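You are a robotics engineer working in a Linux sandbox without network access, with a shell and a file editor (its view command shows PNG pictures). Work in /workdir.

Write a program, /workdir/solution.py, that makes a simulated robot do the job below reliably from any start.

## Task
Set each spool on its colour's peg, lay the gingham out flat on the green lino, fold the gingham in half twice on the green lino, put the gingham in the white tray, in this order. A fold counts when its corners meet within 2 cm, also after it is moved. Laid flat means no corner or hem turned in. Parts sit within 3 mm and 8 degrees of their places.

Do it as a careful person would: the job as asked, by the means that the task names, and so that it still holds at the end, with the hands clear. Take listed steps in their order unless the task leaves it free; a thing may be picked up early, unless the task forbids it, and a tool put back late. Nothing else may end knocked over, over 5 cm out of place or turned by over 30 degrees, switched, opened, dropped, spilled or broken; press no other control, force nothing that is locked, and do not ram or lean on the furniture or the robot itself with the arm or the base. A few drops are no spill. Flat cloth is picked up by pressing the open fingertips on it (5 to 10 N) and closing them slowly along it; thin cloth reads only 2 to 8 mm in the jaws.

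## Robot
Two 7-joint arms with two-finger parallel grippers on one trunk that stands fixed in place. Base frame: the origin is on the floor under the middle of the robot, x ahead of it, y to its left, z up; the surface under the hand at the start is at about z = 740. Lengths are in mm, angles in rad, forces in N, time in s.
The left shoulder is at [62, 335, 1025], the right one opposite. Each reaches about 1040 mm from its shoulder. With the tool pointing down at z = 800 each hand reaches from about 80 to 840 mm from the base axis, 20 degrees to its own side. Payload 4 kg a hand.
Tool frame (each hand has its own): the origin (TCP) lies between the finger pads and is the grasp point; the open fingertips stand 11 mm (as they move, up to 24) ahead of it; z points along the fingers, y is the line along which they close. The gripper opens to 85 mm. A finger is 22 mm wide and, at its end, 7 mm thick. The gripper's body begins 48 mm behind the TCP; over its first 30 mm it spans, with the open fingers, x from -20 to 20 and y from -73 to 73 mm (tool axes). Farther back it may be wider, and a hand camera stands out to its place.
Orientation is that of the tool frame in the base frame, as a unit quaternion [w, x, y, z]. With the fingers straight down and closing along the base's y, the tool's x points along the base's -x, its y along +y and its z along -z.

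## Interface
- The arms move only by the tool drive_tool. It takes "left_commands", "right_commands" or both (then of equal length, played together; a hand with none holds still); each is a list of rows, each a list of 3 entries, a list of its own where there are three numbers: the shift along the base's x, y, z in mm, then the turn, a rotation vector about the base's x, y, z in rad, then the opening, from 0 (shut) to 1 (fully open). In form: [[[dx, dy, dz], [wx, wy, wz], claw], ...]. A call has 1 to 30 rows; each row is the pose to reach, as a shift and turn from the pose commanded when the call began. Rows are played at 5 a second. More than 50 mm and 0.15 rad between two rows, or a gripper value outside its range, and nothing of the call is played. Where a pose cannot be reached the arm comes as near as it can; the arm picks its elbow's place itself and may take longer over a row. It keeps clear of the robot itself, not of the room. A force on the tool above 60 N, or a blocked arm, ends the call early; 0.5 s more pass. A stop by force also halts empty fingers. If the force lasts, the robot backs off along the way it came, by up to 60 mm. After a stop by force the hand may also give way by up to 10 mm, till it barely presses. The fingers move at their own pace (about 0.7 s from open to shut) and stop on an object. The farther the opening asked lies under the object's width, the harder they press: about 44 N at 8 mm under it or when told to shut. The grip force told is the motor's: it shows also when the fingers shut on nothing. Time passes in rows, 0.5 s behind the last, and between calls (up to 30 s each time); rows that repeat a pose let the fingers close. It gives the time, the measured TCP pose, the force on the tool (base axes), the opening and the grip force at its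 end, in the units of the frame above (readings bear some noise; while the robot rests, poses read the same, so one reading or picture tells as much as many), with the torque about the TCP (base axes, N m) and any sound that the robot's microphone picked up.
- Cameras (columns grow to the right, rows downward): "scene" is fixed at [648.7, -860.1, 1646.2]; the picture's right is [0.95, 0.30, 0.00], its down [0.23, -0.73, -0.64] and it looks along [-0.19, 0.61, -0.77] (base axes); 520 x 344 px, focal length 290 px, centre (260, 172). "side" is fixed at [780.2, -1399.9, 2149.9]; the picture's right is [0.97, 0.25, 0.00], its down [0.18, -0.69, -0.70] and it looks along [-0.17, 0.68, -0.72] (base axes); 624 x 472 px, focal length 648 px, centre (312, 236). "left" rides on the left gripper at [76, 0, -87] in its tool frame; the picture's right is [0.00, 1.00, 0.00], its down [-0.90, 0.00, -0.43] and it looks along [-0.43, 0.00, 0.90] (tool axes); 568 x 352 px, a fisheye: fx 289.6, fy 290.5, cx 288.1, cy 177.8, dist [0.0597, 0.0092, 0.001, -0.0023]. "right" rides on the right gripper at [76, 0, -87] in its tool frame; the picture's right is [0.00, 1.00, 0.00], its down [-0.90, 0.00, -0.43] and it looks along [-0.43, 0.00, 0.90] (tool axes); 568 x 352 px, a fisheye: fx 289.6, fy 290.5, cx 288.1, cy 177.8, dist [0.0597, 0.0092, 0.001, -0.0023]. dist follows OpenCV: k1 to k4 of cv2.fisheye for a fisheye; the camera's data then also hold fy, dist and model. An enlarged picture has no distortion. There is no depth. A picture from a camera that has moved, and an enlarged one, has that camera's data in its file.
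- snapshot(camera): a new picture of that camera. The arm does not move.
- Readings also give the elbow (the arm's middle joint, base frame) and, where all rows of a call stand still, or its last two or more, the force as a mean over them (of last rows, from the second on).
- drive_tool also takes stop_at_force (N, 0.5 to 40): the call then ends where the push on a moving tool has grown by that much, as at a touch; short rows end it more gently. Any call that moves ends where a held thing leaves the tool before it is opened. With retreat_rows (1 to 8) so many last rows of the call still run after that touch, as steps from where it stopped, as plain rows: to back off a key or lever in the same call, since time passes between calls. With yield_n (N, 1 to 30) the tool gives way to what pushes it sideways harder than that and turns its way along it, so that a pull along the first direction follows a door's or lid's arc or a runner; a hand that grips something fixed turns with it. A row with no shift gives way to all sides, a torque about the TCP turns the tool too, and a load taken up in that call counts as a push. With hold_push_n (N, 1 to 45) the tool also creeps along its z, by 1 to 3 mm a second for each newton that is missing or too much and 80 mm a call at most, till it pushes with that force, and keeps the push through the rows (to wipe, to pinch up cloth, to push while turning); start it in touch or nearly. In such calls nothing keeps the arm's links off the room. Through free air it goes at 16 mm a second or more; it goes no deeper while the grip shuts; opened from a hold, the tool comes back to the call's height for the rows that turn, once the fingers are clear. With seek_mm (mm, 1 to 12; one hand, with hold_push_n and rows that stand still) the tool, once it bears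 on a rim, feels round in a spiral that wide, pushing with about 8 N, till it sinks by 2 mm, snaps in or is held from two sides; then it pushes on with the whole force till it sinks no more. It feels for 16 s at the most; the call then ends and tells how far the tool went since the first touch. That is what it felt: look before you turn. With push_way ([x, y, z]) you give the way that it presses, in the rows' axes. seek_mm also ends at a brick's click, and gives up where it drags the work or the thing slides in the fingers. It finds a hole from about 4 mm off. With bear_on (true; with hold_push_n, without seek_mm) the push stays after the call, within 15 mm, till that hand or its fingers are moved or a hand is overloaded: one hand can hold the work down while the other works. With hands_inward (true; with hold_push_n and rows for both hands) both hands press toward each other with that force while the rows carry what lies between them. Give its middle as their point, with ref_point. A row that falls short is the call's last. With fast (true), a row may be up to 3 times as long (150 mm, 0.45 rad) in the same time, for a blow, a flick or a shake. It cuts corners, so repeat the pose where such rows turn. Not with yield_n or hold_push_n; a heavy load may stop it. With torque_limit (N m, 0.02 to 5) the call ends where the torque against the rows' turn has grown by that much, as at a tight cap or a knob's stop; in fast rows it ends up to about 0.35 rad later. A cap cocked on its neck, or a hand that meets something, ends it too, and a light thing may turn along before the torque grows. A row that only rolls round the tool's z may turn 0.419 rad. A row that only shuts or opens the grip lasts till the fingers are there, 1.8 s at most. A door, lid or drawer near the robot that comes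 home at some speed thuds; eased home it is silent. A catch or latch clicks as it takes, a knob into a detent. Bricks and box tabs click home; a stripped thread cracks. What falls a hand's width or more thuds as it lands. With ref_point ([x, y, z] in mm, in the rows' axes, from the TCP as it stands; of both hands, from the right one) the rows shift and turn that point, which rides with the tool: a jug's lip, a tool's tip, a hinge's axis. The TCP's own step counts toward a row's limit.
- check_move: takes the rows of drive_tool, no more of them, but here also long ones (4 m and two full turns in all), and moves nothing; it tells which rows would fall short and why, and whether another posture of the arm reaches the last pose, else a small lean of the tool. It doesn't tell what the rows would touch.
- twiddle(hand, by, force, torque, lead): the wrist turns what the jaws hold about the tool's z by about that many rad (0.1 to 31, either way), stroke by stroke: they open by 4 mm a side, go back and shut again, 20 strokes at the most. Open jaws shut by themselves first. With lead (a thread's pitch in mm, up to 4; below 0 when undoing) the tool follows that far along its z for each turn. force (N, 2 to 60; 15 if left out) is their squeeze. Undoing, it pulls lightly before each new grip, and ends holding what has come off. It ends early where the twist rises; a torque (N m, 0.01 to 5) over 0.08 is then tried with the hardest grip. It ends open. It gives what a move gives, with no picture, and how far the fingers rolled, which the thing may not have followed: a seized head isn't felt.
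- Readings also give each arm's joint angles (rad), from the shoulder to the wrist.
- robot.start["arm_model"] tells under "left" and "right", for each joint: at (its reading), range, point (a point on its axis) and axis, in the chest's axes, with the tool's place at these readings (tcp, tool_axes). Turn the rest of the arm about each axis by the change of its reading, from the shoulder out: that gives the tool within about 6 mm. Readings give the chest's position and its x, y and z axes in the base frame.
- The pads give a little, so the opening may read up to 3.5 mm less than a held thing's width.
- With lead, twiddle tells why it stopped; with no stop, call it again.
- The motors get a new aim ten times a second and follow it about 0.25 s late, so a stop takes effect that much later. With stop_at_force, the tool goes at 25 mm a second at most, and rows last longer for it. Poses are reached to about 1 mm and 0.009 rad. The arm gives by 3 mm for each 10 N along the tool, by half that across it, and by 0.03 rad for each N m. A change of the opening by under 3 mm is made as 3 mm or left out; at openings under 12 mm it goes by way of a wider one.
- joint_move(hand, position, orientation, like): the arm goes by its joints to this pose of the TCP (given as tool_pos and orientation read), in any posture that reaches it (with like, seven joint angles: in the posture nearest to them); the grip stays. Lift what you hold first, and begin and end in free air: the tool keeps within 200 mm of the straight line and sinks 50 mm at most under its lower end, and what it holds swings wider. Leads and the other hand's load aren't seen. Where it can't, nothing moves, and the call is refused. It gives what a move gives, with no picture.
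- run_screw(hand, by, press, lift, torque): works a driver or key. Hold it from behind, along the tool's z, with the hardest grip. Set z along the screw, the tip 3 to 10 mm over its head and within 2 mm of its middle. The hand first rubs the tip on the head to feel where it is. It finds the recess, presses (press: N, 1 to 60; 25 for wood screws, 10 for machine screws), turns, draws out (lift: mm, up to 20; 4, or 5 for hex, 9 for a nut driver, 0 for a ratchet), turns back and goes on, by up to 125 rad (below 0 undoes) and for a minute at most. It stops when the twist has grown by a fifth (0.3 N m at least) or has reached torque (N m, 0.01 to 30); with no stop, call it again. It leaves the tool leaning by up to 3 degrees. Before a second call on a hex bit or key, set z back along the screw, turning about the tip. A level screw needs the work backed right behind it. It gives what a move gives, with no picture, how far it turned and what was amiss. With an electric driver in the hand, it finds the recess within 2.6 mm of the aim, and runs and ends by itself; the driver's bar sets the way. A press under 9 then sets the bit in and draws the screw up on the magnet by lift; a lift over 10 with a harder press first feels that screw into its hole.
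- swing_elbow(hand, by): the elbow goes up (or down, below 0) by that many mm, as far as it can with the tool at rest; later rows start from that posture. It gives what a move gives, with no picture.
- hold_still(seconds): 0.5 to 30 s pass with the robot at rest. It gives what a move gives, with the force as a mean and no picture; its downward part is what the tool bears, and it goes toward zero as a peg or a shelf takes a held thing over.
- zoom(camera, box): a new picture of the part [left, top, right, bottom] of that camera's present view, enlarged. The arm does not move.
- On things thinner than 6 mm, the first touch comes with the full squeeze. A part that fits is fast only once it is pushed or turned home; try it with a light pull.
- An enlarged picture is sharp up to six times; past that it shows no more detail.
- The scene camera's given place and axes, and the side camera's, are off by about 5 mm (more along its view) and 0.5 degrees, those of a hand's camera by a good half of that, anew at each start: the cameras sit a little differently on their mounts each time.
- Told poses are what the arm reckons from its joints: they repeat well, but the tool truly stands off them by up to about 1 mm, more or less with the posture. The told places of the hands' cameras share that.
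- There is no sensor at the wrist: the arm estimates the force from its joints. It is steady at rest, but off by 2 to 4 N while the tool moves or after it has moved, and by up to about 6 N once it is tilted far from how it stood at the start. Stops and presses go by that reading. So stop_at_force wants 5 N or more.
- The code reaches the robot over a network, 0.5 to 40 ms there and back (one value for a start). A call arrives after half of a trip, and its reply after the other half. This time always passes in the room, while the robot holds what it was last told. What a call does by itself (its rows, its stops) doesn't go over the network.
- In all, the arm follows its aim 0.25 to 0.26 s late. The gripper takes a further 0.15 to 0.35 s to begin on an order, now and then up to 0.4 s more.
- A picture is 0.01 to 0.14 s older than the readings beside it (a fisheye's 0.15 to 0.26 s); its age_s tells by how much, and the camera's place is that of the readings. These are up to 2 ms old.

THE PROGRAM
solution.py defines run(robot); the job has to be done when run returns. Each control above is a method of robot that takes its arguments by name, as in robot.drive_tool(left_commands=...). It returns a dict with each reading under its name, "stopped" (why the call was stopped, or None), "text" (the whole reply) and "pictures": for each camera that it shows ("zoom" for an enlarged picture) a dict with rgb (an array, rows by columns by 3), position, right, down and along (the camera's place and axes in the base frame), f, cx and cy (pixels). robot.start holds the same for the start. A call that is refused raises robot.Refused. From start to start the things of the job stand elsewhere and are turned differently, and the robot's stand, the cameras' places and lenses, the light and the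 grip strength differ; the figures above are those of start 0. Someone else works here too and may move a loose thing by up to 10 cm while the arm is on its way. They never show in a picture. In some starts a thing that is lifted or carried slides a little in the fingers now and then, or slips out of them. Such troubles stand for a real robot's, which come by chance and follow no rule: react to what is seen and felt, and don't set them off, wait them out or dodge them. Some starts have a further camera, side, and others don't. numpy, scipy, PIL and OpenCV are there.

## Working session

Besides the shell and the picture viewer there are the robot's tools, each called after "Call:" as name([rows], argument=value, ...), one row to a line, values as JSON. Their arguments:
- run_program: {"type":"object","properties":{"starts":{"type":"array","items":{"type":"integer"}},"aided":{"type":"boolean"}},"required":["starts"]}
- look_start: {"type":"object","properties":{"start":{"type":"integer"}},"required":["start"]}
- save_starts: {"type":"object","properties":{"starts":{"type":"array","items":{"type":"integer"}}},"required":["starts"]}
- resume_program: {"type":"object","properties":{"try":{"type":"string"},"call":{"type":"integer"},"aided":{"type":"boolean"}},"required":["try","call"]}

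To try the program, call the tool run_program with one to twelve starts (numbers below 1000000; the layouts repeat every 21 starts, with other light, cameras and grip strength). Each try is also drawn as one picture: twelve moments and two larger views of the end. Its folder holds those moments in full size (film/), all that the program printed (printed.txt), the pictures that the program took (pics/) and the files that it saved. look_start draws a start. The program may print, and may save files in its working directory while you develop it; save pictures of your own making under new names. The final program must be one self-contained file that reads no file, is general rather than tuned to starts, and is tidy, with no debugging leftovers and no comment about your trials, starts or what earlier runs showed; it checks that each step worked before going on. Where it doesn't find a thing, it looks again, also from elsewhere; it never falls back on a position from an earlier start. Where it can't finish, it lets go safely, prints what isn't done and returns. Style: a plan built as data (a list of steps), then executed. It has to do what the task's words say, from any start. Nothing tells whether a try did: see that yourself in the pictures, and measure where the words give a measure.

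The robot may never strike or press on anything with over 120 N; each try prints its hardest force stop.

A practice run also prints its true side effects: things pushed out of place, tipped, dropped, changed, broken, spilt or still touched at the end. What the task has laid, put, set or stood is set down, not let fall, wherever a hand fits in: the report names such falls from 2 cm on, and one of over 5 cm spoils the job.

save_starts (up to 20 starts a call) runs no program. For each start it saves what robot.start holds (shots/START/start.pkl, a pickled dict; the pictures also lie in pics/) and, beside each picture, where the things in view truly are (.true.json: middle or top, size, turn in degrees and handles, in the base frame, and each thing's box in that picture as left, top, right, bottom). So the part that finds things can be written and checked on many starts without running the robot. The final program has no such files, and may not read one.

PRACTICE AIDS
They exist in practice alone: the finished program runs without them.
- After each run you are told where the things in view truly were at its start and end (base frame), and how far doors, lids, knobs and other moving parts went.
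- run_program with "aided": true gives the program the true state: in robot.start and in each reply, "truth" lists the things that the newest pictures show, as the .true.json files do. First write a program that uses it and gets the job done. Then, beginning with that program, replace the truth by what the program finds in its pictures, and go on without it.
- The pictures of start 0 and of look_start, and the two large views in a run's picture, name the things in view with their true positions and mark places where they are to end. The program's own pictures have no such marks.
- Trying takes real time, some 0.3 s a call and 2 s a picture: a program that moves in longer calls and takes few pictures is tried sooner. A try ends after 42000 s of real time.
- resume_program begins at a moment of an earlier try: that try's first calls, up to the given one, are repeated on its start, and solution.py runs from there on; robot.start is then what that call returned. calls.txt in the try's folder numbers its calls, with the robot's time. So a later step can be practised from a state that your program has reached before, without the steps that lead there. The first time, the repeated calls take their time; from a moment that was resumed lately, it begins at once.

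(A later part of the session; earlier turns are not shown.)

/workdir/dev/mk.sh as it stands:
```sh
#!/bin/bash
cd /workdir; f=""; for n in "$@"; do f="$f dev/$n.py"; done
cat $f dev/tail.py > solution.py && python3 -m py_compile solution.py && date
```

```bash
cd /workdir && cat dev/motion.py dev/bench.py dev/plan.py
```

```text
import collections
import contextlib
import itertools

import cv2
import numpy as np
from scipy.spatial.transform import Rotation

HANDS = ("left", "right")
SHOULDER = {"left": np.array([62.0, 335.0, 1025.0]), "right": np.array([62.0, -335.0, 1025.0])}
UPPER_ARM, FOREARM, HAND_LENGTH = 421.0, 314.0, 310.0
FULL_OPENING = 85.0
DOWN = np.diag([-1.0, 1.0, -1.0])
CAMERA_AT = np.array([76.0, 0.0, -87.0])
UP = np.array([0.0, 0.0, 1.0])


def norm(v):
    return float(np.linalg.norm(v))


def unit(v):
    v = np.asarray(v, float)
    return v / max(norm(v), 1e-9)


def at(xy, z):
    return np.array([xy[0], xy[1], z], float)


def is_near(xy, places, within):
    return any(norm(xy - place) < within for place in places)


def heading(v):
    return float(np.arctan2(v[1], v[0]))


def toward(angle):
    return np.array([np.cos(angle), np.sin(angle)])


def across(v):
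    return np.array([-v[1], v[0]], float)


def wrap(angle, period=2 * np.pi):
    return (angle + period / 2) % period - period / 2


def rotation(vector):
    return Rotation.from_rotvec(vector).as_matrix()


def other(hand):
    return HANDS[hand == "left"]


def side_of(hand):
    return np.sign(SHOULDER[hand][1])


def tip_ahead(width):
    """How far the fingertips stand ahead of the TCP at this opening."""
    return float(np.sqrt(57.15 ** 2 - (width / 2 - 4.9) ** 2) - 32.8)


class Pose:
    """A hand's place, its yaw (not wrapped), the way and angle its tips lean, and its opening."""

    def __init__(self, p, yaw, lean=(0.0, 0.0), width=FULL_OPENING):
        self.p, self.yaw = np.array(p, float), float(yaw)
        self.lean, self.width = np.array(lean, float), float(width)

    @property
    def axes(self):
        return rotation([self.lean[1], -self.lean[0], 0]) @ rotation([0, 0, self.yaw]) @ DOWN

    def but(self, **changes):
        return Pose(**{**vars(self), **changes})

    def shifted(self, shift):
        return self.but(p=self.p + shift)

    def blend(self, goal, t):
        return Pose(**{k: v + t * (vars(goal)[k] - v) for k, v in vars(self).items()})


def split_axes(axes):
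    """The yaw and lean of a tool frame."""
    z = axes[:, 2]
    lean = unit(z[:2]) * np.arccos(np.clip(-z[2], -1, 1))
    upright = rotation([lean[1], -lean[0], 0]).T @ axes
    return heading(-upright[:, 0]), lean


def mid_yaw(hand, p):
    """The yaw at which the wrist's last joint stands in the middle of its range."""
    return heading(np.asarray(p)[:2] - SHOULDER[hand][:2]) + np.pi


def easy_yaw(hand, p, yaw, period=np.pi):
    """Of the yaws that are alike, the one that leaves the wrist most room."""
    middle = mid_yaw(hand, p)
    return middle + wrap(yaw - middle, period)


def in_reach(hand, pose, margin=30.0):
    z = pose.axes[:, 2]
    arm = pose.p - HAND_LENGTH * z - SHOULDER[hand]
    d = norm(arm)
    if not 265 < d < UPPER_ARM + FOREARM - margin:
        return False
    along = (d * d + UPPER_ARM ** 2 - FOREARM ** 2) / (2 * d)
    elbow = along * arm / d + np.sqrt(UPPER_ARM ** 2 - along ** 2) * unit(UP - arm * arm[2] / d ** 2)
    return unit(arm - elbow) @ z > np.cos(1.9)


def reachable(hand, pose):
    """The pose, with the tips leaning away from the shoulder as far as the arm needs."""
    outward = unit(pose.p[:2] - SHOULDER[hand][:2])
    for angle in np.arange(0, 1.3, 0.03):
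        trial = pose.but(lean=pose.lean + angle * outward)
        if in_reach(hand, trial):
            return trial
    return pose


class Arms:
    """Moves the hands through absolute poses."""

    def __init__(self, robot):
        self.robot, self.last = robot, robot.start
        self.asked = {h: 0.0 if self.last[h + "_finger_force"] > 5 else self.opening(h) for h in HANDS}

    def opening(self, hand):
        return min(float(self.last[hand + "_gripper_width"]), FULL_OPENING)

    def force(self, hand):
        return np.array(self.last[hand + "_force"], float)

    def pose(self, hand):
        w, x, y, z = self.last[hand + "_orientation"]
        yaw, lean = split_axes(Rotation.from_quat([x, y, z, w]).as_matrix())
        p = self.last[hand + "_tool_pos"]
        roll = self.last[hand + "_joint angles"][6] * (1 if hand == "left" else -1)
        guess = mid_yaw(hand, p) - roll
        return Pose(p, guess + wrap(yaw - guess), lean, self.asked[hand])

    def move(self, paths, step=45.0, turn=0.14, **options):
        """Takes each hand through its list of poses; the lists are equally long and played together."""
        now = {h: self.pose(h) for h in paths}
        rows = {h: [] for h in paths}
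        for goals in zip(*paths.values()):
            legs = [(now[h], goal) for h, goal in zip(paths, goals)]
            count = max(self.rows_needed(a, b, step, turn) for a, b in legs)
            for h, (a, b) in zip(paths, legs):
                rows[h] += [a.blend(b, (i + 1) / count) for i in range(count)]
                now[h] = b
        for first in range(0, len(next(iter(rows.values()))), 30):
            part = {h: rows[h][first:first + 30] for h in paths}
            self.last = self.robot.drive_tool(**{h + "_commands": self.encode(h, part[h]) for h in paths}, **options)
            self.asked.update({h: part[h][-1].width for h in paths})
            if self.last["stopped"]:
                return False
            if "hold_push_n" not in options and any(norm(self.pose(h).p - part[h][-1].p) > 8 for h in paths):
                return False
        return True

    @staticmethod
    def rows_needed(a, b, step, turn):
        tilt, roll = norm(b.lean - a.lean), abs(b.yaw - a.yaw)
        upright = max(norm(a.lean), norm(b.lean)) < 0.5
        angle = np.hypot(tilt, roll) * 1.05 if upright else tilt + roll
        return int(max(1, np.ceil(norm(b.p - a.p) / step), np.ceil(angle / turn)))

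    def encode(self, hand, poses):
        base = self.pose(hand)
        return [[(q.p - base.p).tolist(), Rotation.from_matrix(q.axes @ base.axes.T).as_rotvec().tolist(),
                 float(np.clip(q.width / FULL_OPENING, 0, 1))] for q in poses]

    def go(self, hand, *poses, **options):
        return self.move({hand: poses}, **options)

    def grip(self, widths):
        self.move({h: [self.pose(h).but(width=w)] for h, w in widths.items()})

    def rest(self, seconds=0.5):
        self.last = self.robot.hold_still(seconds=seconds)


# ---------------------------------------------------------------- the hands at the table

TIME_ALLOWED = 2200.0
LOOK_LEAN = 0.245
CLEAR_Z = TABLE + 125
HOME_POSTURE = [-0.3, 0.25, -0.25, 1.55, 0.05, 1.38, 0.0]


class Trouble(Exception):
    """A move or a grip did not go as it should."""


def hand_shape(pose):
    """Balls (x, y, z, radius) that fill the hand."""
    half, tip = pose.width / 2, tip_ahead(pose.width)
    finger = [(x, half + 4.5, tip - back, 4.5) for x in (-7, 0, 7) for back in (4.5, 12)]
    finger += [(x, half + 8, tip - back, 8) for x in (-4, 4) for back in (22, 34)]
    finger += [(0, half + 16, -28, 16), (0, 25 + half / 2, -55, 22)]
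    body = [(0, 0, -70, 25), (0, 0, -105, 45), (0, 0, -150, 48), (0, 0, -200, 48), (0, 0, -260, 50),
            (76, 0, -98, 28), (50, 0, -125, 28), (-45, 0, -135, 26)]
    balls = np.concatenate([finger, np.array(finger) * [1, -1, 1, 1], body])
    return np.column_stack([pose.p + balls[:, :3] @ pose.axes.T, balls[:, 3]])


def clearance(view, levels, pose):
    """The hand's least distance from the things in levels, which maps a height to the distance from those that high."""
    balls, least = hand_shape(pose), 1e3
    for height, distance in levels.items():
        over = np.maximum(balls[:, 2] - height, 0)
        low = over < balls[:, 3]
        if low.any():
            least = min(least, (view.at(distance, balls[low, :2]) - np.sqrt(balls[low, 3] ** 2 - over[low] ** 2)).min())
    return least


def eye_pose(hand, xy, height, yaw=None, slant=np.zeros(2)):
    """The pose in which the hand's camera looks down on this place from that height over the table."""
    yaw = mid_yaw(hand, xy) if yaw is None else easy_yaw(hand, xy, yaw)
    pose = Pose((0, 0, 0), yaw, slant - LOOK_LEAN * toward(yaw))
    pose = pose.but(p=at(xy - height * slant, TABLE + height) - pose.axes @ CAMERA_AT)
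    wrist = pose.p - HAND_LENGTH * pose.axes[:, 2] - SHOULDER[hand]
    return pose.shifted(unit(wrist) * (np.clip(norm(wrist), 285, 690) - norm(wrist)))


def parked(hand):
    place = np.array([400.0, side_of(hand) * 480, TABLE + 330])
    return Pose(place, mid_yaw(hand, place))


class Bench:
    """The robot's hands and cameras, and what they have seen of the table."""

    def __init__(self, robot):
        self.robot, self.arms = robot, Arms(robot)
        self.offsets, self.gains = {hand: np.zeros(3) for hand in HANDS}, {}
        self.overview, self.table = [], None

    def is_late(self):
        return self.arms.last["clock"] - self.robot.start["clock"] > TIME_ALLOWED

    def move(self, paths, **options):
        if not self.arms.move(paths, **options):
            raise Trouble(self.arms.last["stopped"] or "a pose is out of reach")

    def go(self, hand, *poses, **options):
        self.move({hand: poses}, **options)

    def travel(self, hand, goal, height=CLEAR_Z):
        """Goes to the goal by a way that stays over what is on the table."""
        now = self.arms.pose(hand)
        rise, fall = (pose.but(p=at(pose.p, max(pose.p[2], height))) for pose in (now, goal))
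        steps = [rise] if now.p[2] < height - 5 else []
        steps += [within_reach(hand, rise.blend(fall, t)) for t in (0.25, 0.5, 0.75)] + [fall]
        if goal.p[2] < height:
            steps += [fall.blend(goal, t) for t in (0.4, 0.7, 0.88, 1)]
        self.go(hand, *steps)

    def travel_both(self, goals):
        """Takes the hands to their goals together, over what is on the table."""
        paths = {}
        for hand, goal in goals.items():
            rise, fall = (pose.but(p=at(pose.p, max(pose.p[2], CLEAR_Z))) for pose in (self.arms.pose(hand), goal))
            paths[hand] = [within_reach(hand, rise.blend(fall, t)) for t in (0, 0.25, 0.5, 0.75)]
            paths[hand] += [fall, fall.blend(goal, 0.5), fall.blend(goal, 0.85), goal]
        self.move(paths)

    def picture(self, hand, box=ABOVE_FINGERS):
        self.arms.rest()
        shot = self.robot.zoom(camera=hand, box=list(box))["pictures"]["zoom"]
        if hand not in self.gains:
            self.gains[hand] = white_balance(shot["rgb"])
        return Picture(shot, self.offsets[hand], self.gains[hand], self.arms.asked[hand] == 0)

    def look(self, hand, xy, height, yaw=None, box=ABOVE_FINGERS, slant=np.zeros(2)):
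        self.travel(hand, eye_pose(hand, xy, height, yaw, slant))
        return self.picture(hand, box)

    def park(self, hand):
        """Takes the hand out of the other one's way."""
        if norm(self.arms.pose(hand).p - parked(hand).p) > 20:
            self.travel(hand, parked(hand))

    def lift_clear(self, hand):
        """Raises the hand well over everything on the table, its fingers pointing down."""
        now = self.arms.pose(hand)
        if now.p[2] < TABLE + 240:
            first = now.but(p=now.p + 45 * UP, lean=now.lean * min(1, 0.8 / max(norm(now.lean), 0.1)))
            middle = mid_yaw(hand, now.p)
            high = Pose(at(now.p, TABLE + 260), np.clip(now.yaw, middle - 2, middle + 2), width=now.width)
            self.arms.go(hand, first, reachable(hand, within_reach(hand, high)))

    def swing_to(self, hand, pose, posture=HOME_POSTURE):
        """Goes by the joints to this pose high over the table, in about that posture."""
        self.lift_clear(hand)
        x, y, z, w = Rotation.from_matrix(pose.axes).as_quat()
        for _ in range(2):
            with contextlib.suppress(self.robot.Refused):
                self.arms.last = self.robot.joint_move(hand=hand, position=pose.p.tolist(), orientation=[w, x, y, z],
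                                                       like=posture)
                return
            print(stamp(), "REFUSED", hand, pose.p)  # dev
            self.arms.go(hand, pose)

    def go_home(self):
        for hand in HANDS:
            self.lift_clear(hand)
        for hand in sorted(HANDS, key=lambda h: self.arms.pose(h).p[0]):
            self.swing_to(hand, parked(hand))

    def untwist(self):
        """Goes home if an arm has worked itself into a twisted posture."""
        for hand in HANDS:
            _, shoulder, upper_arm, _, forearm, wrist, _ = self.arms.last[hand + "_joint angles"]
            if max(abs(upper_arm), abs(forearm)) > 1.2 or wrist < 0 or shoulder < -0.45:
                print(stamp(), "untwist", hand, self.arms.last[hand + "_joint angles"])  # dev
                return self.go_home()

    def look_with_both(self, places, height):
        """A wide picture from each hand, the cameras on the inner side."""
        self.travel_both({hand: eye_pose(hand, xy, height, np.pi / 2 + np.pi * (hand == "right"))
                          for hand, xy in zip(HANDS, places)})
        return [self.picture(hand, WIDE) for hand in HANDS]

    def survey(self):
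        """Looks the whole table over and finds the lino."""
        self.map_table(self.look_with_both(((530, 330), (530, -230)), 500) +
                       self.look_with_both(((530, 50), (530, -510)), 500))

    def get_ready(self):
        self.go_home()
        self.survey()
        self.calibrate()

    def calibrate(self):
        """Measures where the hands' cameras sit, against bare lino."""
        for hand in HANDS:
            self.park(other(hand))
            reach = np.linalg.norm(self.table.xy - SHOULDER[hand][:2], axis=-1)
            aim = self.free_place(self.table, (480, 0), (reach < 570) & (self.table.xy[..., 0] > 380)) + [60, 0]
            self.travel(hand, Pose(at(aim, TABLE + 130), easy_yaw(hand, aim, np.pi, 2 * np.pi)))
            self.offsets[hand] = camera_offset(self.picture(hand, FINGERTIPS))
        for hand, picture in zip(itertools.cycle(HANDS), self.overview):
            picture.eye = picture.eye + self.offsets[hand] @ picture.axes
        self.map_table(self.overview)
        self.park("right")

    def map_table(self, pictures):
        self.overview, self.table = pictures, Map(pictures, TABLE, (540, -85), np.array([400, 640]), 2.0)
        view = self.table
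        patches = [patch for patch in view.outlines(view.grown(view.grown(view.lino, -8), 8)) if area(patch) > 60 ** 2]
        if not patches or area(patches[0]) < 300 ** 2:
            raise Trouble("the green lino is not in sight")
        self.lino = view.filled(cv2.boxPoints(cv2.minAreaRect(np.vstack(patches).astype(np.float32))))

    def on_lino(self, xy, margin=0.0):
        return self.table.at(self.table.grown(self.lino, margin), xy) > 0.5

    def free_place(self, view, near, allowed, ignored=False):
        """A place on the lino with plenty of room round it, drawn toward near."""
        bare = view.grown(view.grown(view.lino | ignored, 3), -3) & self.on_lino(view.xy)
        merit = np.minimum(view.distance(~bare), 130) - 0.15 * np.linalg.norm(view.xy - near, axis=-1)
        return view.xy[np.unravel_index(np.where(allowed, merit, -1e4).argmax(), merit.shape)]


def within_reach(hand, pose):
    """The pose, raised if that takes the wrist far enough from the shoulder."""
    wrist = pose.p - HAND_LENGTH * pose.axes[:, 2] - SHOULDER[hand]
    return pose.shifted(UP * max(np.sqrt(max(275 ** 2 - wrist[:2] @ wrist[:2], 0)) - wrist[2], 0) * (norm(wrist) < 275))


# ---------------------------------------------------------------- the plan

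Step = collections.namedtuple("Step", "name act let_go steps_back tries")


def make_plan(bench):
    spools, tray = Spools(bench), Tray(bench)
    cloth = Cloth(bench, spools, tray)
    folder = Folder(cloth, tray)
    return [
        Step("look the table over", bench.get_ready, bench.go_home, 0, 3),
        Step("set each spool on its peg", spools.set_all, spools.recover, 0, 4),
        Step("make room on the lino", cloth.make_room, cloth.let_go, 0, 3),
        Step("lay the gingham out flat", cloth.lay_flat, cloth.let_go, 0, 8),
        Step("fold the gingham in half", folder.fold_once, cloth.let_go, 1, 6),
        Step("make sure of the first fold", folder.check_strip, cloth.let_go, 2, 6),
        Step("fold it in half again", folder.fold_twice, cloth.let_go, 1, 8),
        Step("make sure of the second fold", folder.check_square, cloth.let_go, 4, 6),
        Step("put the gingham in the tray", folder.put_away, cloth.let_go, 1, 8),
        Step("make sure that it lies folded in the tray", folder.check_tray, cloth.let_go, 6, 6),
        Step("make sure that the spools are still on their pegs", spools.set_all, spools.recover, 0, 3),
        Step("take the hands clear", bench.go_home, bench.go_home, 0, 2),
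    ]


def run(robot):
    bench = Bench(robot)
    plan, done, failures = make_plan(bench), 0, collections.Counter()
    plan = dev_plan(robot, plan)  # dev
    while done < len(plan):
        step = plan[done]
        try:
            print(stamp(), "==", step.name)  # dev
            step.act()
            done += 1
        except Exception as trouble:
            print(_tb.format_exc()[-500:]) if not isinstance(trouble, Trouble) else 0  # dev
            print(f"could not {step.name}: {trouble}")
            with contextlib.suppress(Trouble, robot.Refused):
                step.let_go()
            failures[step.name] += 1
            done -= step.steps_back
            if failures[step.name] >= step.tries or bench.is_late():
                print("not done:", "; ".join(left.name for left in plan[done:]))
                return
    print("the job is done")
```

```bash
cd /workdir && cat dev/cloth.py
```

```text
# ---------------------------------------------------------------- the cloth

PINCH_WIDTH, PINCH_PUSH = 40.0, 6.0
SIDE_WIDTH, SIDE_HOLD = 35.0, 30.5
LANDING = ((44, 0.4), (33, 0.4), (24, 0.4), (14, 0.24), (5, 0.0))
GOOD_CORNER = 0.15
EAR_CUT, EAR_CARRY = 8.5, 175.0
FACING_YAWS = {"left": np.pi / 2, "right": 3 * np.pi / 2}


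def yaw_along(hand, way):
    """The yaw at which the fingers close along this way, so that it points to the other hand at a yaw of pi."""
    return np.pi + wrap(heading(way) + side_of(hand) * np.pi / 2)


def over_table(xy, yaw, width=PINCH_WIDTH):
    return Pose(at(xy, TABLE + tip_ahead(width) + 7), yaw, width=width)


def fingertips(pose):
    return pose.p + tip_ahead(0) * pose.axes[:, 2]


def by_fingertips(point, yaw, lean=(0.0, 0.0), hand=None):
    """The pose with the shut fingertips at this point; for a given hand, leaning as that one needs to reach it."""
    pose = Pose(point, yaw, lean, 0)
    pose = pose.shifted(point - fingertips(pose))
    pose = reachable(hand, pose) if hand else pose
    return pose.shifted(point - fingertips(pose))


def hem_pose(hand, hem, abreast=False):
    """The pose just over the cloth in which the fingers close along the hem; abreast, with the camera over the cloth."""
    if abreast:
        return over_table(hem.xy + 12 * hem.inward + (SIDE_HOLD - FROM_SIDE) * hem.along,
                          easy_yaw(hand, hem.xy, heading(-hem.inward), 2 * np.pi), SIDE_WIDTH)
    return over_table(hem.xy + FROM_HEM * hem.inward, yaw_along(hand, hem.along))


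def arms_apart(poses):
    """How far each hand is from the other arm, seen from above."""
    return min(np.linalg.norm(np.linspace(SHOULDER[hand], poses[hand].p, 40)[:, :2] - poses[other(hand)].p[:2], axis=1).min()
               for hand in HANDS)


class Cloth:
    """Lays the gingham out flat."""

    def __init__(self, bench, spools, tray):
        self.bench, self.arms, self.spools, self.tray = bench, bench.arms, spools, tray
        self.place = self.strip = self.far_end = self.wood = self.levels = self.view = self.sheet = None
        self.last_way = 1

    def choose_place(self):
        """Looks the table over and finds the widest strip of free lino."""
        self.bench.survey()
        view = self.bench.table
        cloth = view.gingham()
        bare = view.grown(view.grown(view.lino | view.grown(cloth, 12), 12), -12)
        ys, x = view.xy[:, 0, 1], 510.0
        blocked = ys[np.any(~bare & (abs(view.xy[..., 0] - x) < SIDE / 2), 1)]
        room = abs(ys[:, None] - blocked).min(1) - SIDE / 2
        y = ys[np.argmax(np.minimum(room, 50) - 0.1 * abs(ys))]
        self.place, self.strip = np.array([x, y]), (blocked[blocked < y].max(), blocked[blocked > y].min())
        ahead = ~bare & (abs(view.xy[..., 1] - y) < SIDE / 2 - 20) & (view.xy[..., 0] > x + SIDE / 2)
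        self.far_end = np.min(view.xy[ahead, 0] - 30, initial=780)
        if self.wood is None:
            self.wood = view.grown(view.grown(~view.lino & ~view.grown(cloth, 20), -3), 4)
        board = view.box(self.spools.board, self.spools.way, 170, 95)
        floors = board | view.box(self.tray.middle, self.tray.way, TRAY_INSIDE, TRAY_INSIDE)
        things = view.grown(view.grown(self.wood & ~board, -6), 4) & ~view.grown(floors, -4)
        self.levels = {TABLE + 35: view.distance(things),
                       STAND_TOP + SPOOL_LENGTH + 2: view.distance(view.box(self.spools.stand, self.spools.way, 152, 32))}
        print(stamp(), "place", self.place, self.strip, 0, self.far_end)  # dev

    def make_room(self):
        """Slides the tray a little way off if the cloth would hardly fit beside it."""
        self.tray.find()
        self.choose_place()
        lacking = SIDE + 85 - (self.strip[1] - self.strip[0])
        if lacking > 15 and not self.tray.slid:
            self.tray.slide(min(lacking, TRAY_PLAY))
            self.tray.find()
            self.wood = None
            self.choose_place()
        print(stamp(), "tray", self.tray.middle, np.degrees(heading(self.tray.way)), TRUTH.get("white tray"))  # dev

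    def read(self, pictures, middle, half=330):
        self.view = view = Map(pictures, TABLE + 2, middle, half)
        outlines = view.outlines(view.gingham(self.bench.table.at(self.wood, view.xy) > 0.5))
        if not outlines or area(outlines[0]) < (np.min(half) / 3.5) ** 2:
            raise Trouble("the gingham is not in sight")
        corners = find_corners(view, outlines[0])
        show(view, outlines[0], corners)  # dev
        return outlines[0], corners

    def inspect(self, middle):
        """The outline and corners of the cloth that lies about there, seen with both hands."""
        return self.read(self.bench.look_with_both([middle + [0, 115 * side_of(h)] for h in HANDS], 470), middle)

    def find(self):
        """The outline and corners of the cloth, wherever on the table it lies."""
        with contextlib.suppress(Trouble):
            outline, corners = self.inspect(self.place)
            if abs(outline - self.place).max() < 300:
                return outline, corners
        self.choose_place()
        return self.read(self.bench.overview, (540, -85), np.array([400, 640]))

    def can_pinch(self, hand, pose):
        return in_reach(hand, pose, 20) and abs(pose.yaw - mid_yaw(hand, pose.p)) < 2.6 \
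            and clearance(self.bench.table, self.levels, pose) > 0

    def bear(self, paths, push):
        """Takes the hands through these poses while they press down."""
        self.arms.move(paths, step=8, hold_push_n=push, push_way=[0, 0, -1])

    def press(self, hands, push):
        self.bear({hand: [self.arms.pose(hand).shifted(-4 * UP)] * 4 for hand in hands}, push)

    def gather(self, poses):
        """Presses the open fingertips on the cloth, shuts them and lifts a little."""
        self.bench.travel_both(poses)
        self.press(poses, PINCH_PUSH)
        self.bear({hand: [self.arms.pose(hand).but(width=0)] for hand in poses}, PINCH_PUSH)
        self.rise(poses, 28)
        state("pinched")  # dev
        return self.holds(poses)

    def put_back(self, poses):
        """Lowers what the fingers have gathered and draws it flat again by opening them."""
        self.arms.move({hand: [pose.but(width=0)] for hand, pose in poses.items()}, step=15)
        self.press(poses, PINCH_PUSH)
        self.bear({hand: [self.arms.pose(hand).but(width=pose.width + 2)] for hand, pose in poses.items()}, PINCH_PUSH)
        self.rise(poses, 20)

    def pinch(self, poses):
        if not self.gather(poses):
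            self.put_back(poses)
            raise Trouble("the fingers missed the cloth")

    def rise(self, hands, by):
        self.arms.move({hand: [self.arms.pose(hand).shifted(by * UP)] for hand in hands}, step=28)

    def holds(self, hands):
        return all(self.arms.opening(hand) > 0.9 for hand in hands)

    def check_hold(self, hands):
        if not self.holds(hands):
            raise Trouble("the cloth is not in the fingers")

    def take_hems(self, hems):
        """Looks at each hand's place on a hem from close by and pinches it."""
        abreast = len(hems) > 1
        self.bench.travel_both({hand: eye_pose(hand, hem.xy, 240, hem_pose(hand, hem, True).yaw if abreast else None)
                                for hand, hem in hems.items()})
        poses = {}
        for hand, hem in hems.items():
            found = [h for c in self.read([self.bench.picture(hand)], hem.xy, 130)[1] for h in c.hems
                     if norm(h.xy - hem.xy) < 25 and min(h.along @ hem.along, h.inward @ hem.inward) > 0.7]
            view = self.view
            if not found and view.at(view.warmth, hem.xy + FROM_HEM * hem.inward) < 0.11:
                raise Trouble("a corner is no longer where it was seen")
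            poses[hand] = hem_pose(hand, min(found or [hem], key=lambda h: norm(h.xy - hem.xy)), abreast)
        self.pinch(poses)

    def release(self, hands):
        self.arms.grip({hand: PINCH_WIDTH for hand in hands})
        self.rise(hands, 55)
        state("released")  # dev

    def brush_down(self, hands, way):
        """Opens the hands and tips over, that way, the edge that stood between their fingers."""
        arms = self.arms
        arms.grip({hand: 24 for hand in hands})
        arms.move({hand: [arms.pose(hand).shifted(at(out * way, rise)) for out, rise in ((30, -1), (36, 20), (36, 60))]
                   for hand in hands}, step=12)

    def let_go(self):
        """Lays down on the lino whatever the hands still hold, opens them and lifts them clear."""
        arms = self.arms
        holders = [hand for hand in HANDS if arms.asked[hand] == 0 and self.holds([hand])]
        for hand in HANDS:
            if hand not in holders[:1]:
                arms.grip({hand: 50})
                self.bench.lift_clear(hand)
        for hand in holders[:1]:
            with contextlib.suppress(Trouble):
                self.trail(hand)
            arms.grip({hand: 50})
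        self.bench.go_home()

    def lane(self, hand):
        return self.place + [-200, -130 * side_of(hand)], self.place + [165, 25 + 180 * side_of(hand)]

    def trail(self, hand):
        """Lifts the held cloth till it hangs free and lays it out behind the hand."""
        self.bench.park(other(hand))
        first, last = self.lane(hand)
        now, yaw = self.arms.pose(hand), yaw_along(hand, first - last)
        lift = [now.but(p=at(now.p, TABLE + 200)), Pose(at((now.p[:2] + self.place) / 2, TABLE + 450), now.yaw, width=0),
                Pose(at(first, TABLE + 470), yaw, width=0)]
        self.bench.go(hand, *[reachable(hand, pose) for pose in lift], step=35)
        self.arms.rest(1.0)
        lay = [Pose(at(first + t * (last - first), TABLE + z), yaw, width=0) for t, z in ((0.35, 300), (0.7, 130), (1, 60))]
        self.bench.go(hand, *[reachable(hand, pose) for pose in lay], step=28)
        state("trailed")  # dev
        self.check_hold([hand])

    def shake_out(self, outline):
        """Takes the heap by its top and draws it out, so that a corner trails behind."""
        view, middle = self.view, centroid(outline)
        inside = view.xy[view.grown(view.filled(outline), -15)][::23]
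        options = ((hand, reachable(hand, over_table(xy, mid_yaw(hand, xy), 50)))
                   for xy in sorted(inside, key=lambda xy: norm(xy - middle))
                   for hand in sorted(HANDS, key=lambda h: norm(xy - SHOULDER[h][:2])))
        hand, pose = next((option for option in options if self.can_pinch(*option)), (None, None))
        if not hand:
            raise Trouble("the gingham is out of reach")
        self.bench.park(other(hand))
        self.bench.travel(hand, pose.shifted((20 if area(outline) < 0.35 * SIDE ** 2 else 6) * UP))
        self.arms.grip({hand: 0})
        state("heap")  # dev
        if self.arms.opening(hand) < 1:
            self.arms.grip({hand: pose.width})
            self.pinch({hand: pose})
        return hand

    def abreast(self, middle, z, gap, yaws=None, turn=np.pi / 2):
        """Poses of the shut hands that far apart on a level line."""
        poses = {hand: Pose(at(middle + side_of(hand) * gap / 2 * toward(turn), TABLE + z),
                            yaws[hand] if yaws else np.pi, width=0) for hand in HANDS}
        return {hand: reachable(hand, within_reach(hand, pose)) for hand, pose in poses.items()}

    def move_abreast(self, stages, **options):
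        self.bench.move({hand: [stage[hand] for stage in stages] for hand in HANDS}, **options)

    def gap(self):
        return norm(self.arms.pose("left").p - self.arms.pose("right").p)

    def hang(self, goal, height, yaws=None):
        """Lifts the cloth by both hands and brings them side by side over the goal."""
        now = {hand: self.arms.pose(hand) for hand in HANDS}
        line, middle = now["left"].p - now["right"].p, (now["left"].p + now["right"].p)[:2] / 2
        turn = wrap(np.pi / 2 - heading(line))
        self.move_abreast([self.abreast(middle + t * (goal - middle), z * height, norm(line[:2]) - 4,
                                        {h: now[h].yaw + t * ((yaws[h] if yaws else np.pi) - now[h].yaw) for h in HANDS},
                                        heading(line) + t * turn)
                           for t, z in ((0, 0.33), (0.2, 0.66), (0.5, 0.95), (0.75, 1), (1, 1))], step=35)

    def draw_taut(self, middle, height, most, yaws=None):
        """Draws the hands apart till the cloth between them is taut; tells how far apart they are then."""
        for _ in range(4):
            goal = self.abreast(middle, height, max(self.gap(), most), yaws)
            free = self.arms.move({hand: [goal[hand]] for hand in HANDS}, stop_at_force=7)
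            pull = (self.arms.force("right") - self.arms.force("left"))[1] / 2
            print("  stretch", round(self.gap()), round(pull, 1))  # dev
            if free or pull > 2.5:
                break
        state("taut")  # dev
        self.check_hold(HANDS)
        return self.gap() - (0 if free else 7)

    def spread(self):
        """Hangs the cloth between the hands and lays it down behind them; tells how far apart they are."""
        end = self.place[0] + SIDE / 2 - 18
        start = np.array([end - 467, self.place[1]])
        self.hang(start, 385)
        gap = self.draw_taut(start, 385, 440)
        aside = max(gap - SIDE, 0) / 2
        self.move_abreast([self.abreast(start + [x, y], z, gap) for x, y, z in
                           ((0, 0, 368), (100, 0, 316), (422, aside, 64), (467, aside, 59))], step=25)
        state("laid")  # dev
        return gap

    def lay_by_sides(self, hems, over=False):
        """Hangs the cloth by two opposite hems, lays it down, turned over if asked, and strokes the held pleat flat."""
        arms, way = self.arms, np.sign(hems["left"].along[0]) * (1 if over else -1)
        yaws = FACING_YAWS
        end = self.place + [way * (SIDE / 2 - 62), 0]
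        start = np.array([np.clip(end[0] - way * 440, 215, self.far_end), end[1]])
        self.take_hems(hems)
        self.hang(start, 355, yaws)
        gap = self.draw_taut(start, 355, max(self.gap() + 6, SIDE - 28), yaws)

        def stage(xy, tips, tilt=0.0):
            poses = self.abreast(xy, tips + tip_ahead(0), gap, yaws)
            shift = tip_ahead(0) * np.array([-way * np.sin(tilt), 0, np.cos(tilt) - 1])
            return {hand: pose.but(lean=[way * tilt, 0]).shifted(shift) if tilt else pose for hand, pose in poses.items()}

        landing = [stage(end, 12)] if over else [stage(end, tips, tilt) for tips, tilt in LANDING]
        self.move_abreast([stage(start, 314), stage(start + [way * 105, 0], 276), stage(end - [way * 40, 0], 50),
                           landing[0]], step=25)
        if over:
            self.brush_down(HANDS, np.array([way, 0]))
        else:
            self.move_abreast(landing[1:], step=10)
            self.press(HANDS, PINCH_PUSH)
            self.bear({hand: [arms.pose(hand).but(width=SIDE_WIDTH + 4)] for hand in HANDS}, PINCH_PUSH)
            self.bear({hand: [arms.pose(hand).shifted([way * 25, 0, 0])] for hand in HANDS}, 4)
            self.rise(HANDS, 55)
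        self.last_way = way
        state("smoothed")  # dev

    def next_corner(self, holder, aim, adjacent):
        """Takes, with the free hand, the best corner of the cloth that trails behind the holder."""
        free, held = other(holder), self.arms.pose(holder)
        yaw = yaw_along(free, held.p[:2] - aim)
        options = []
        for corner in self.read([self.bench.look(free, aim, 430, yaw + np.pi / 2, WIDE)], aim, 300)[1]:
            distance = norm(corner.xy - held.p[:2])
            for hem in corner.hems:
                pose = hem_pose(free, hem)
                if corner.angle < 2.4 and self.can_pinch(free, pose) and arms_apart({free: pose, holder: held}) > 165:
                    neighbour = (235 < distance < 345) * (0.5 if adjacent else 0.2 * (corner.quality > GOOD_CORNER))
                    merit = min(corner.quality, 0.45) + neighbour + distance / 4000
                    options.append((merit + 0.02 * hem.along @ unit(held.p[:2] - hem.xy), corner, hem))
        if not options:
            raise Trouble("no second corner is free")
        _, corner, hem = max(options, key=lambda option: option[0])
        print("  next", corner.xy, round(corner.quality, 2), round(norm(corner.xy - held.p[:2])))  # dev
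        self.take_hems({free: hem})

    def open_out(self, holder, by_corner):
        """Opens the held cloth out, taking corner after corner with the free hand till two of them share a hem."""
        spread = False
        for _ in range(5):
            if not spread:
                self.trail(holder)
            aim = self.place + [-40, 0] if spread else np.mean(self.lane(holder), 0) + [-50, -45 * side_of(holder)]
            self.next_corner(holder, aim, spread)
            spread, by_corner = by_corner, True
            if spread and self.spread() < 350:
                break
            self.release([holder])
            holder = other(holder)
        self.release([hand for hand in HANDS if self.arms.asked[hand] == 0])

    def best_pair(self, outline, corners, way):
        """Places on two opposite hems that the hands can take together, rather at the end that trails on that way; or None."""
        pairs, open_share = [], area(outline) / SIDE ** 2
        for left, right in itertools.permutations(corners, 2):
            line, front = left.xy - right.xy, (left.hem_toward(right.xy), right.hem_toward(left.xy))
            hems = {hand: corner.hems[corner.hems[0] is hem] for hand, corner, hem in zip(HANDS, (left, right), front)}
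            worse, better = sorted((left.quality, right.quality))
            shared = min(-front[0].along @ unit(line), front[1].along @ unit(line), front[0].inward @ front[1].inward)
            square = min(-side_of(hand) * hem.inward @ unit(line) for hand, hem in hems.items())
            one_tucked = better > 0.5 and shared > 0.5 and min(square, hems["left"].along @ hems["right"].along) > 0.92
            if (shared > 0.85 and square > 0.7 or one_tucked) and (worse > 0.2 or open_share > 0.65) \
                    and 270 < norm(line) < SIDE + 25 and unit(line)[1] > 0.6 \
                    and all(self.can_pinch(hand, hem_pose(hand, hem, True)) for hand, hem in hems.items()):
                merit = worse + 2 * min(square, 0.96) + min(norm(line), SIDE) / 200 + 0.3 * way * hems["left"].along[0]
                pairs.append((merit, hems))
        return max(pairs, key=lambda pair: pair[0])[1] if pairs else None

    def bend_back(self, hand, ear):
        """Shuts on a standing ear, turns its corner over onto the cloth, which bends the crease the other way, and returns it."""
        yaw, turn = easy_yaw(hand, ear.xy, heading(ear.inward) + np.pi / 2), 2 * wrap(heading(ear.diagonal) - heading(ear.inward))
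        arc = [by_fingertips(at(ear.xy + t * EAR_CARRY * ear.diagonal, TABLE + height), yaw + t * turn, hand=hand)
               for t, height in ((0, 3), (0.14, 28), (0.34, 50), (0.63, 45), (0.86, 18), (1, 5))]
        self.bench.travel_both({hand: arc[0].but(width=PINCH_WIDTH)})
        eye(self.bench, hand, FINGERTIPS)  # dev
        self.arms.grip({hand: 0})
        state("ear held"); eye(self.bench, hand, FINGERTIPS)  # dev
        self.bench.go(hand, *arc[1:], step=15)
        state("ear over"); eye(self.bench, hand, FINGERTIPS)  # dev
        self.bench.go(hand, *arc[-2:0:-1], arc[0].shifted(at(-3 * ear.diagonal, 3)), step=15)
        state("ear back"); eye(self.bench, hand, FINGERTIPS)  # dev
        self.brush_down([hand], -ear.inward)
        state("ear left")  # dev

    def see_ear(self, hand, index, from_outside=True):
        """Looks at one of the sheet's corners along its diagonal."""
        corner, ahead, _, behind = np.roll(self.sheet.corners, -index, 0)
        ways = [unit(ahead - corner), unit(behind - corner)]
        diagonal = unit(sum(ways))
        depth, slant = (30, 0.3) if from_outside else (80, -0.45)
        yaw = side_of(hand) * np.pi / 4 if from_outside and diagonal[0] > 0 else None
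        self.bench.untwist()
        picture = self.bench.look(hand, corner + depth * diagonal, 300, yaw, WIDE, slant * diagonal)
        ear = Ear(self.read([picture], corner + 70 * diagonal, 115)[0], corner, ways)
        note_ear(ear, ways, picture)  # dev
        return ear

    def mend_corner(self, index, idle):
        """Bends the corner back if a small part of it is creased or a larger one stands up; tells whether it lies flat then."""
        hand = "left" if self.sheet.corners[index, 1] > self.sheet.middle[1] else "right"
        self.bench.park(other(hand))
        ear, before = self.see_ear(hand, index), 45.0
        while EAR_CUT < ear.cut < before - 3:
            if ear.cut > 17 and self.see_ear(hand, index, False).cut > (0.6 + 0.08 * idle) * ear.cut:
                break
            self.bend_back(hand, ear)
            ear, before = self.see_ear(hand, index), ear.cut
        return ear.cut <= EAR_CUT

    def measure(self):
        self.bench.untwist()
        outline, corners = self.find()
        self.sheet = Sheet(outline)
        print("  sheet", self.sheet.sides, round(self.sheet.flaw, 1), round(self.sheet.area / SIDE ** 2, 3))  # dev
        return outline, corners

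    def take_stock(self, idle):
        """Mends the cloth's corners if it lies open; gives its outline, its corners and those that stay turned in."""
        outline, corners = self.measure()
        sheet = self.sheet
        if not sheet.is_open():
            return outline, corners, []
        sound = [corner.xy for corner in corners if corner.quality > 0.65 and not sheet.is_flat()]
        turned_in = [sheet.corners[index] for index in np.argsort(sheet.corners[:, 1])
                     if not is_near(sheet.corners[index], sound, 15) and not self.mend_corner(index, idle)]
        return *self.measure(), turned_in

    def lay_again(self, outline, corners, turned_in):
        """Lays the cloth by a hem, if one can be taken; turns it over if trailing has not opened a corner that lies under it."""
        sheet, way = self.sheet, self.last_way
        over = sheet.is_whole() and any(way * (corner - sheet.middle)[0] < 0 for corner in turned_in)
        pair = self.best_pair(outline, corners, -way if over else way)
        if pair:
            self.lay_by_sides(pair, over and way * pair["left"].along[0] < 0)
        return bool(pair)

    def open_anew(self, outline, corners, choice):
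        """Opens the cloth out from one of its corners, or from its top if none shows."""
        self.last_way = 1
        singles = [(hand, hem) for c in corners if c.quality > GOOD_CORNER for hem in c.hems
                   for hand in sorted(HANDS, key=lambda h: -side_of(h) * (c.xy - self.place)[1])
                   if self.can_pinch(hand, hem_pose(hand, hem))]
        if not singles:
            return self.open_out(self.shake_out(outline), False)
        hand, hem = singles[choice % len(singles)]
        self.bench.park(other(hand))
        self.take_hems({hand: hem})
        self.open_out(hand, True)

    def lay_flat(self):
        """Lays the cloth down by a hem again and again; where that gains nothing, opens it out anew."""
        self.last_way, widest, idle, attempt = 1, 0, 0, 0
        while not self.bench.is_late():
            attempt += 1
            try:
                outline, corners, turned_in = self.take_stock(idle)
                if self.sheet.is_flat() and not turned_in:
                    return
                idle = 0 if self.sheet.area > 1.015 * widest else idle + 1
                widest = max(widest, self.sheet.area)
                most_idle = 7 if self.sheet.is_open() else 2 if widest < 0.9 * SIDE ** 2 else 3
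                if idle >= most_idle or not self.lay_again(outline, corners, turned_in):
                    widest = 0
                    self.open_anew(outline, corners, attempt if idle else 0)
            except Trouble as trouble:
                print(f"gingham: {trouble}; looking again")
                self.let_go()
        raise Trouble("the gingham does not lie flat")
```

```bash
cd /workdir && cat dev/seecloth.py; cat dev/hr.py; cat dev/all.sh; cat dev/ed.py; ls runs | tail -15
```

```text
# ---------------------------------------------------------------- finding the cloth

SIDE, CHECK = 360.0, 21.7
FROM_SIDE, FROM_HEM = 45.0, 10.0


class Hem:
    """A place at the cloth's edge, the way the edge runs there and the way into the cloth."""

    def __init__(self, xy, along, inward):
        self.xy, self.along, self.inward = xy, along, inward


class Corner:
    """A tip of an outline, its angle, the edges near it, and how much it looks like a flat true corner (0 to 1)."""

    def __init__(self, xy, angle, hems, quality):
        self.xy, self.angle, self.hems, self.quality = xy, angle, hems, quality

    def hem_toward(self, xy):
        return max(self.hems, key=lambda hem: hem.along @ (xy - self.xy))


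def evenly(outline):
    """The outline as smooth points a millimetre apart, counterclockwise."""
    closed = np.vstack([outline, outline[:1]])
    closed[:-1] = np.mean([np.roll(outline, k, 0) for k in range(-2, 3)], 0)
    closed[-1] = closed[0]
    run = np.concatenate([[0], np.cumsum(np.linalg.norm(np.diff(closed, axis=0), axis=1))])
    points = np.column_stack([np.interp(np.arange(0, run[-1]), run, closed[:, i]) for i in (0, 1)])
    return points if cv2.contourArea(points.astype(np.float32), oriented=True) > 0 else points[::-1]


def fit_edge(points):
    """The middle of the points, the way they run and how far they stray from that line."""
    middle = points.mean(0)
    _, spread, axes = np.linalg.svd(points - middle, full_matrices=False)
    return middle, axes[0] * np.sign(axes[0] @ (points[-1] - points[0])), spread[1] / np.sqrt(len(points))


def crossing(a, e, b, f):
    """Where the line through a along e meets the line through b along f."""
    return a + e * np.linalg.lstsq(np.column_stack([e, -f]), b - a, rcond=None)[0][0]


def tint_at(view, places):
    tint = view.at(np.log(view.rgb[..., 0] / view.rgb[..., 2]), places)
    return tint - tint.mean()


def checks_along(view, xy, edges):
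    """The share of the pattern at a corner that is made up of stripes along its two edges."""
    places = lattice(*[np.arange(3, 44)] * 2)
    tint = tint_at(view, xy + places @ np.array(edges))
    powers = [max(abs(np.mean(tint * np.exp(2j * np.pi * places[:, i] / (CHECK * k)))) ** 2 for k in (0.89, 0.945, 1))
              for i in (0, 1)]
    return 4 * np.sqrt(powers[0] * powers[1]) / max(tint.var(), 1e-4)


def stripes(view, xy, way, inward, depth):
    """The stripes that run inward from this place, as a wave along that way: 1j if one begins there, -1j if one ends."""
    places = lattice(np.linspace(-CHECK, CHECK, 44, endpoint=False), np.arange(4, depth))
    return np.mean(tint_at(view, xy + places @ np.array([way, inward])) * np.exp(2j * np.pi * places[:, 0] / CHECK))


def find_corners(view, outline):
    """The outline's tips, those most like a true corner first."""
    points = evenly(outline)
    ahead, behind = (np.roll(points, k, 0) - points for k in (-22, 22))
    angle = np.arctan2(ahead[:, 0] * behind[:, 1] - ahead[:, 1] * behind[:, 0], np.sum(ahead * behind, 1)) % (2 * np.pi)
    sharpest = np.min([np.roll(angle, k) for k in range(-22, 23)], 0)
    corners = []
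    for i in np.flatnonzero((angle <= sharpest) & (angle < 2.6)):
        def edges(first, last):
            return [fit_edge(points[(i + s * np.arange(first, last)) % len(points)]) for s in (1, -1)]

        (a, e, stray_e), (b, f, stray_f) = edges(7, 44)
        meet = crossing(a, e, b, f)
        blunt = np.linalg.norm(points - meet, axis=1).min()
        xy = meet if blunt < 7 else points[i]
        shape = np.exp(-(e @ f / 0.45) ** 2 - (max(stray_e, stray_f) / 2.5) ** 2 - (max(blunt - 2.5, 0) / 5) ** 2)
        beside = lattice([-9], np.arange(-9, 30, 3))
        free = view.at(view.seen & (view.warmth < 0.11), xy + np.vstack([beside, beside[:, ::-1]]) @ np.array([e, f]))
        hems = [Hem(middle + way * (FROM_SIDE - (middle - xy) @ way), way, s * across(way))
                for s, (middle, way, _) in zip((1, -1), edges(20, 75))]
        corners.append(Corner(xy, angle[i], hems, shape * free.mean() ** 2 * checks_along(view, xy, (e, f))))
    return sorted(corners, key=lambda corner: -corner.quality)


class Sheet:
    """The four-sided figure that fits an outline, and how far the outline falls short of it."""

    def __init__(self, outline):
        points = evenly(outline)
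        corners = cv2.boxPoints(cv2.minAreaRect(points.astype(np.float32))).astype(float)
        corners = np.array(sorted(corners, key=lambda corner: heading(corner - points.mean(0))))
        for band in (40, 15, 8):
            lines = []
            for a, b in zip(corners, np.roll(corners, -1, 0)):
                along, inside = (points - a) @ (b - a) / norm(b - a) ** 2, (points - a) @ across(unit(b - a))
                near = (abs(along - 0.5) < 0.42) & (abs(inside) < band)
                lines.append(fit_edge(points[near])[:2] if near.sum() > 30 else (a, unit(b - a)))
            corners = np.array([crossing(*lines[i - 1], *lines[i]) for i in range(4)])
        self.corners, self.middle, self.area = corners, corners.mean(0), area(outline)
        self.sides = np.linalg.norm(np.roll(corners, -1, 0) - corners, axis=1)
        rims = [np.linspace(corners[i - 1], corners[i], 80) for i in range(4)]
        self.flaw = -min(cv2.pointPolygonTest(points.astype(np.float32), tuple(p), True) for p in np.vstack(rims))

    def is_open(self):
        return self.sides.min() > SIDE - 50 and self.area > 0.92 * SIDE ** 2 and self.flaw < 45

    def is_whole(self):
        return self.sides.min() > SIDE - 12

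    def is_flat(self):
        skew = np.ptp(np.linalg.norm(self.corners[:2] - self.corners[2:], axis=1))
        return self.is_whole() and self.flaw < 9 and skew < 15 and 0.995 < self.area / SIDE ** 2 < 1.1

    def corner(self, way):
        return self.corners[np.argmax(self.corners @ way)]

    def edge_middles(self, way):
        """The middles of the four edges, counterclockwise from the one that lies that way."""
        middles = (self.corners + np.roll(self.corners, -1, 0)) / 2
        return np.roll(middles, -np.argmax(middles @ way), 0)

    def extent(self, way):
        """The lengths of the two sides that run most nearly that way."""
        first = np.argmax((np.roll(self.corners, -1, 0) - self.corners) @ way / self.sides)
        return self.sides[[first, first - 2]]


class Ear:
    """A corner seen from close by: how much of it is cut off, where the crease lies and the way into the cloth there."""

    def __init__(self, outline, corner, ways):
        points, lines = evenly(outline), []
        for way in ways:
            near = (abs((points - corner) @ way - 100) < 45) & (abs((points - corner) @ across(way)) < 12)
            middle, run = fit_edge(points[near])[:2] if near.sum() > 50 else (corner, way)
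            lines.append((middle, unit(run * (run @ way))))
        self.tip, self.diagonal = crossing(*lines[0], *lines[1]), unit(sum(ways))
        self.cut = -cv2.pointPolygonTest(points.astype(np.float32), tuple(self.tip), True)
        inside = (points - self.tip) @ np.linalg.inv([way for _, way in lines])
        crease = points[(inside.min(1) > 2.5) & (inside.max(1) < 12 + 2.5 * self.cut)]
        middle, run = fit_edge(crease)[:2] if len(crease) > 8 else (self.tip + self.cut * self.diagonal, across(self.diagonal))
        self.inward = unit(across(run) * (across(run) @ self.diagonal))
        self.xy = self.tip + self.inward * ((middle - self.tip) @ self.inward)
# faithful offline views of a tidy run
exec(open('/workdir/dev/h.py').read())
class Run:
    def __init__(s,run):
        s.run=run=os.path.basename(glob.glob('/workdir/runs/'+run)[0]); s.Z=Z=zooms(run)
        s.J={n:json.load(open(f[:-3]+'json')) for n,f in Z.items()}; K=sorted(Z)
        s.t={int(l.split()[0]):l.split()[1].split('.')[0] for l in open(f'/workdir/runs/{run}/calls.txt')}
        s.gains=dict(zip(HANDS,(white_balance(s.shot(k)['rgb']) for k in K[:2]))); s.off={h:np.zeros(3) for h in HANDS}
        s.off=dict(zip(HANDS,[camera_offset(s.pic(k,h)) for k,h in zip(K[4:6],HANDS)]))
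        s.boths=[n for n in K if s.both(n)]; s.surveys=[n for n in s.boths if s.J[n]['position'][1]<-500]
        s.inspects=[n for n in s.boths if n not in s.surveys and n+5 not in s.surveys]
        n=[n for n in s.surveys if n<s.inspects[0]][-1]
        s.table=v=Map([s.pic(k,h) for k,h in zip((n-7,n-5,n-2,n),HANDS*2)],TABLE,(540,-85),np.array([400,640]),2.0)
        s.wood=v.grown(v.grown(~v.lino & ~v.grown(v.gingham(),20),-3),4)
    def both(s,n): return n in s.J and n-2 in s.J and norm(np.subtract(s.J[n]['position'],s.J[n-2]['position']))>100 and s.J[n]['position'][2]>1100
    def shot(s,n): return dict(s.J[n],rgb=cv2.imread(s.Z[n])[:,:,::-1])
    def pic(s,n,h): return Picture(s.shot(n),s.off[h],s.gains[h])
    def read(s,P,mid,half):
        v=Map(P,TABLE+2,mid,half); o=v.outlines(v.gingham(s.table.at(s.wood,v.xy)>0.5)); return v,(o[0] if o else None)
    def inspect(s,n):
        P=[s.pic(n-2,'left'),s.pic(n,'right')]; return s.read(P,np.mean([p.eye[:2] for p in P],0),330)
#!/bin/bash
/workdir/dev/mk.sh motion see seecloth bench spools tray cloth fold plan log clog x full "$@"
def sub(f,a,b):
    f='/workdir/dev/'+f+'.py'; s=open(f).read(); assert s.count(a)==1,(f,s.count(a),a); open(f,'w').write(s.replace(a,b))
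def between(f,a,b,new):
    f='/workdir/dev/'+f+'.py'; s=open(f).read(); i=s.index(a); j=s.index(b,i) if b else len(s); open(f,'w').write(s[:i]+new+s[j:])
244_start220
244_start222
244_start228
245_start232
245_start236
245_start239
245_start242
245_start243
245_start244
245_start245
245_start246
245_start247
245_start248
245_start250
245_start251
```

```bash
cd /workdir && ls runs/245_start245; sed -n 660,700p runs/245_start245/calls.txt; cat runs/245_start245/printed.txt; echo; sed -n 425,450p runs/245_start250/calls.txt; echo; cat runs/245_start250/printed.txt
```

```text
calls.txt
film
film.png
pics
printed.txt
solution.py
660 1211.5 s drive_tool
661 1212.5 s hold_still
662 1212.6 s zoom
663 1215.6 s drive_tool
664 1216.6 s hold_still
665 1216.6 s zoom
666 1219.8 s drive_tool
667 1226.5 s drive_tool
668 1227.4 s drive_tool
669 1228.7 s drive_tool
670 1230.6 s drive_tool
671 1231.4 s drive_tool
672 1232.1 s drive_tool
673 1233.6 s drive_tool
674 1237.7 s joint_move
675 1239.8 s drive_tool
676 1241.1 s drive_tool
677 1242.4 s drive_tool
678 1248.0 s drive_tool
679 1248.9 s drive_tool
680 1250.0 s drive_tool
681 1251.8 s drive_tool
682 1257.9 s drive_tool
683 1260.8 s drive_tool
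684 1262.1 s drive_tool
685 1262.8 s drive_tool
686 1264.2 s drive_tool
687 1264.9 s drive_tool
688 1265.6 s drive_tool
689 1272.6 s joint_move
690 1273.9 s joint_move
691 1275.3 s drive_tool
692 1276.3 s hold_still
693 1276.3 s zoom
694 1278.0 s drive_tool
695 1279.0 s hold_still
696 1279.0 s zoom
697 1281.4 s drive_tool
698 1282.5 s hold_still
699 1282.5 s zoom
700 1285.6 s drive_tool
spools: the fingers missed the spool; looking again
could not make sure that it lies folded in the tray: the corners do not meet
gingham: stopped in row 25 (left hand): the held thing left the tool; the commanded pose is now the measured one; looking again
could not put the gingham in the tray: the gingham stayed behind
the job is done

425 780.6 s hold_still
426 780.6 s zoom
427 783.8 s drive_tool
428 790.3 s drive_tool
429 791.2 s drive_tool
430 792.6 s drive_tool
431 795.0 s drive_tool
432 795.7 s drive_tool
433 796.5 s drive_tool
434 797.8 s drive_tool
435 801.5 s joint_move
436 803.5 s drive_tool
437 804.9 s drive_tool
438 806.8 s drive_tool
439 812.4 s drive_tool
440 813.3 s drive_tool
441 814.4 s drive_tool
442 816.3 s drive_tool
443 822.5 s drive_tool
444 829.1 s drive_tool
445 830.2 s drive_tool
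446 831.6 s drive_tool
447 833.9 s drive_tool
448 835.3 s drive_tool
449 836.8 s joint_move
450 838.2 s joint_move

gingham: the fingers missed the cloth; looking again
the job is done
```

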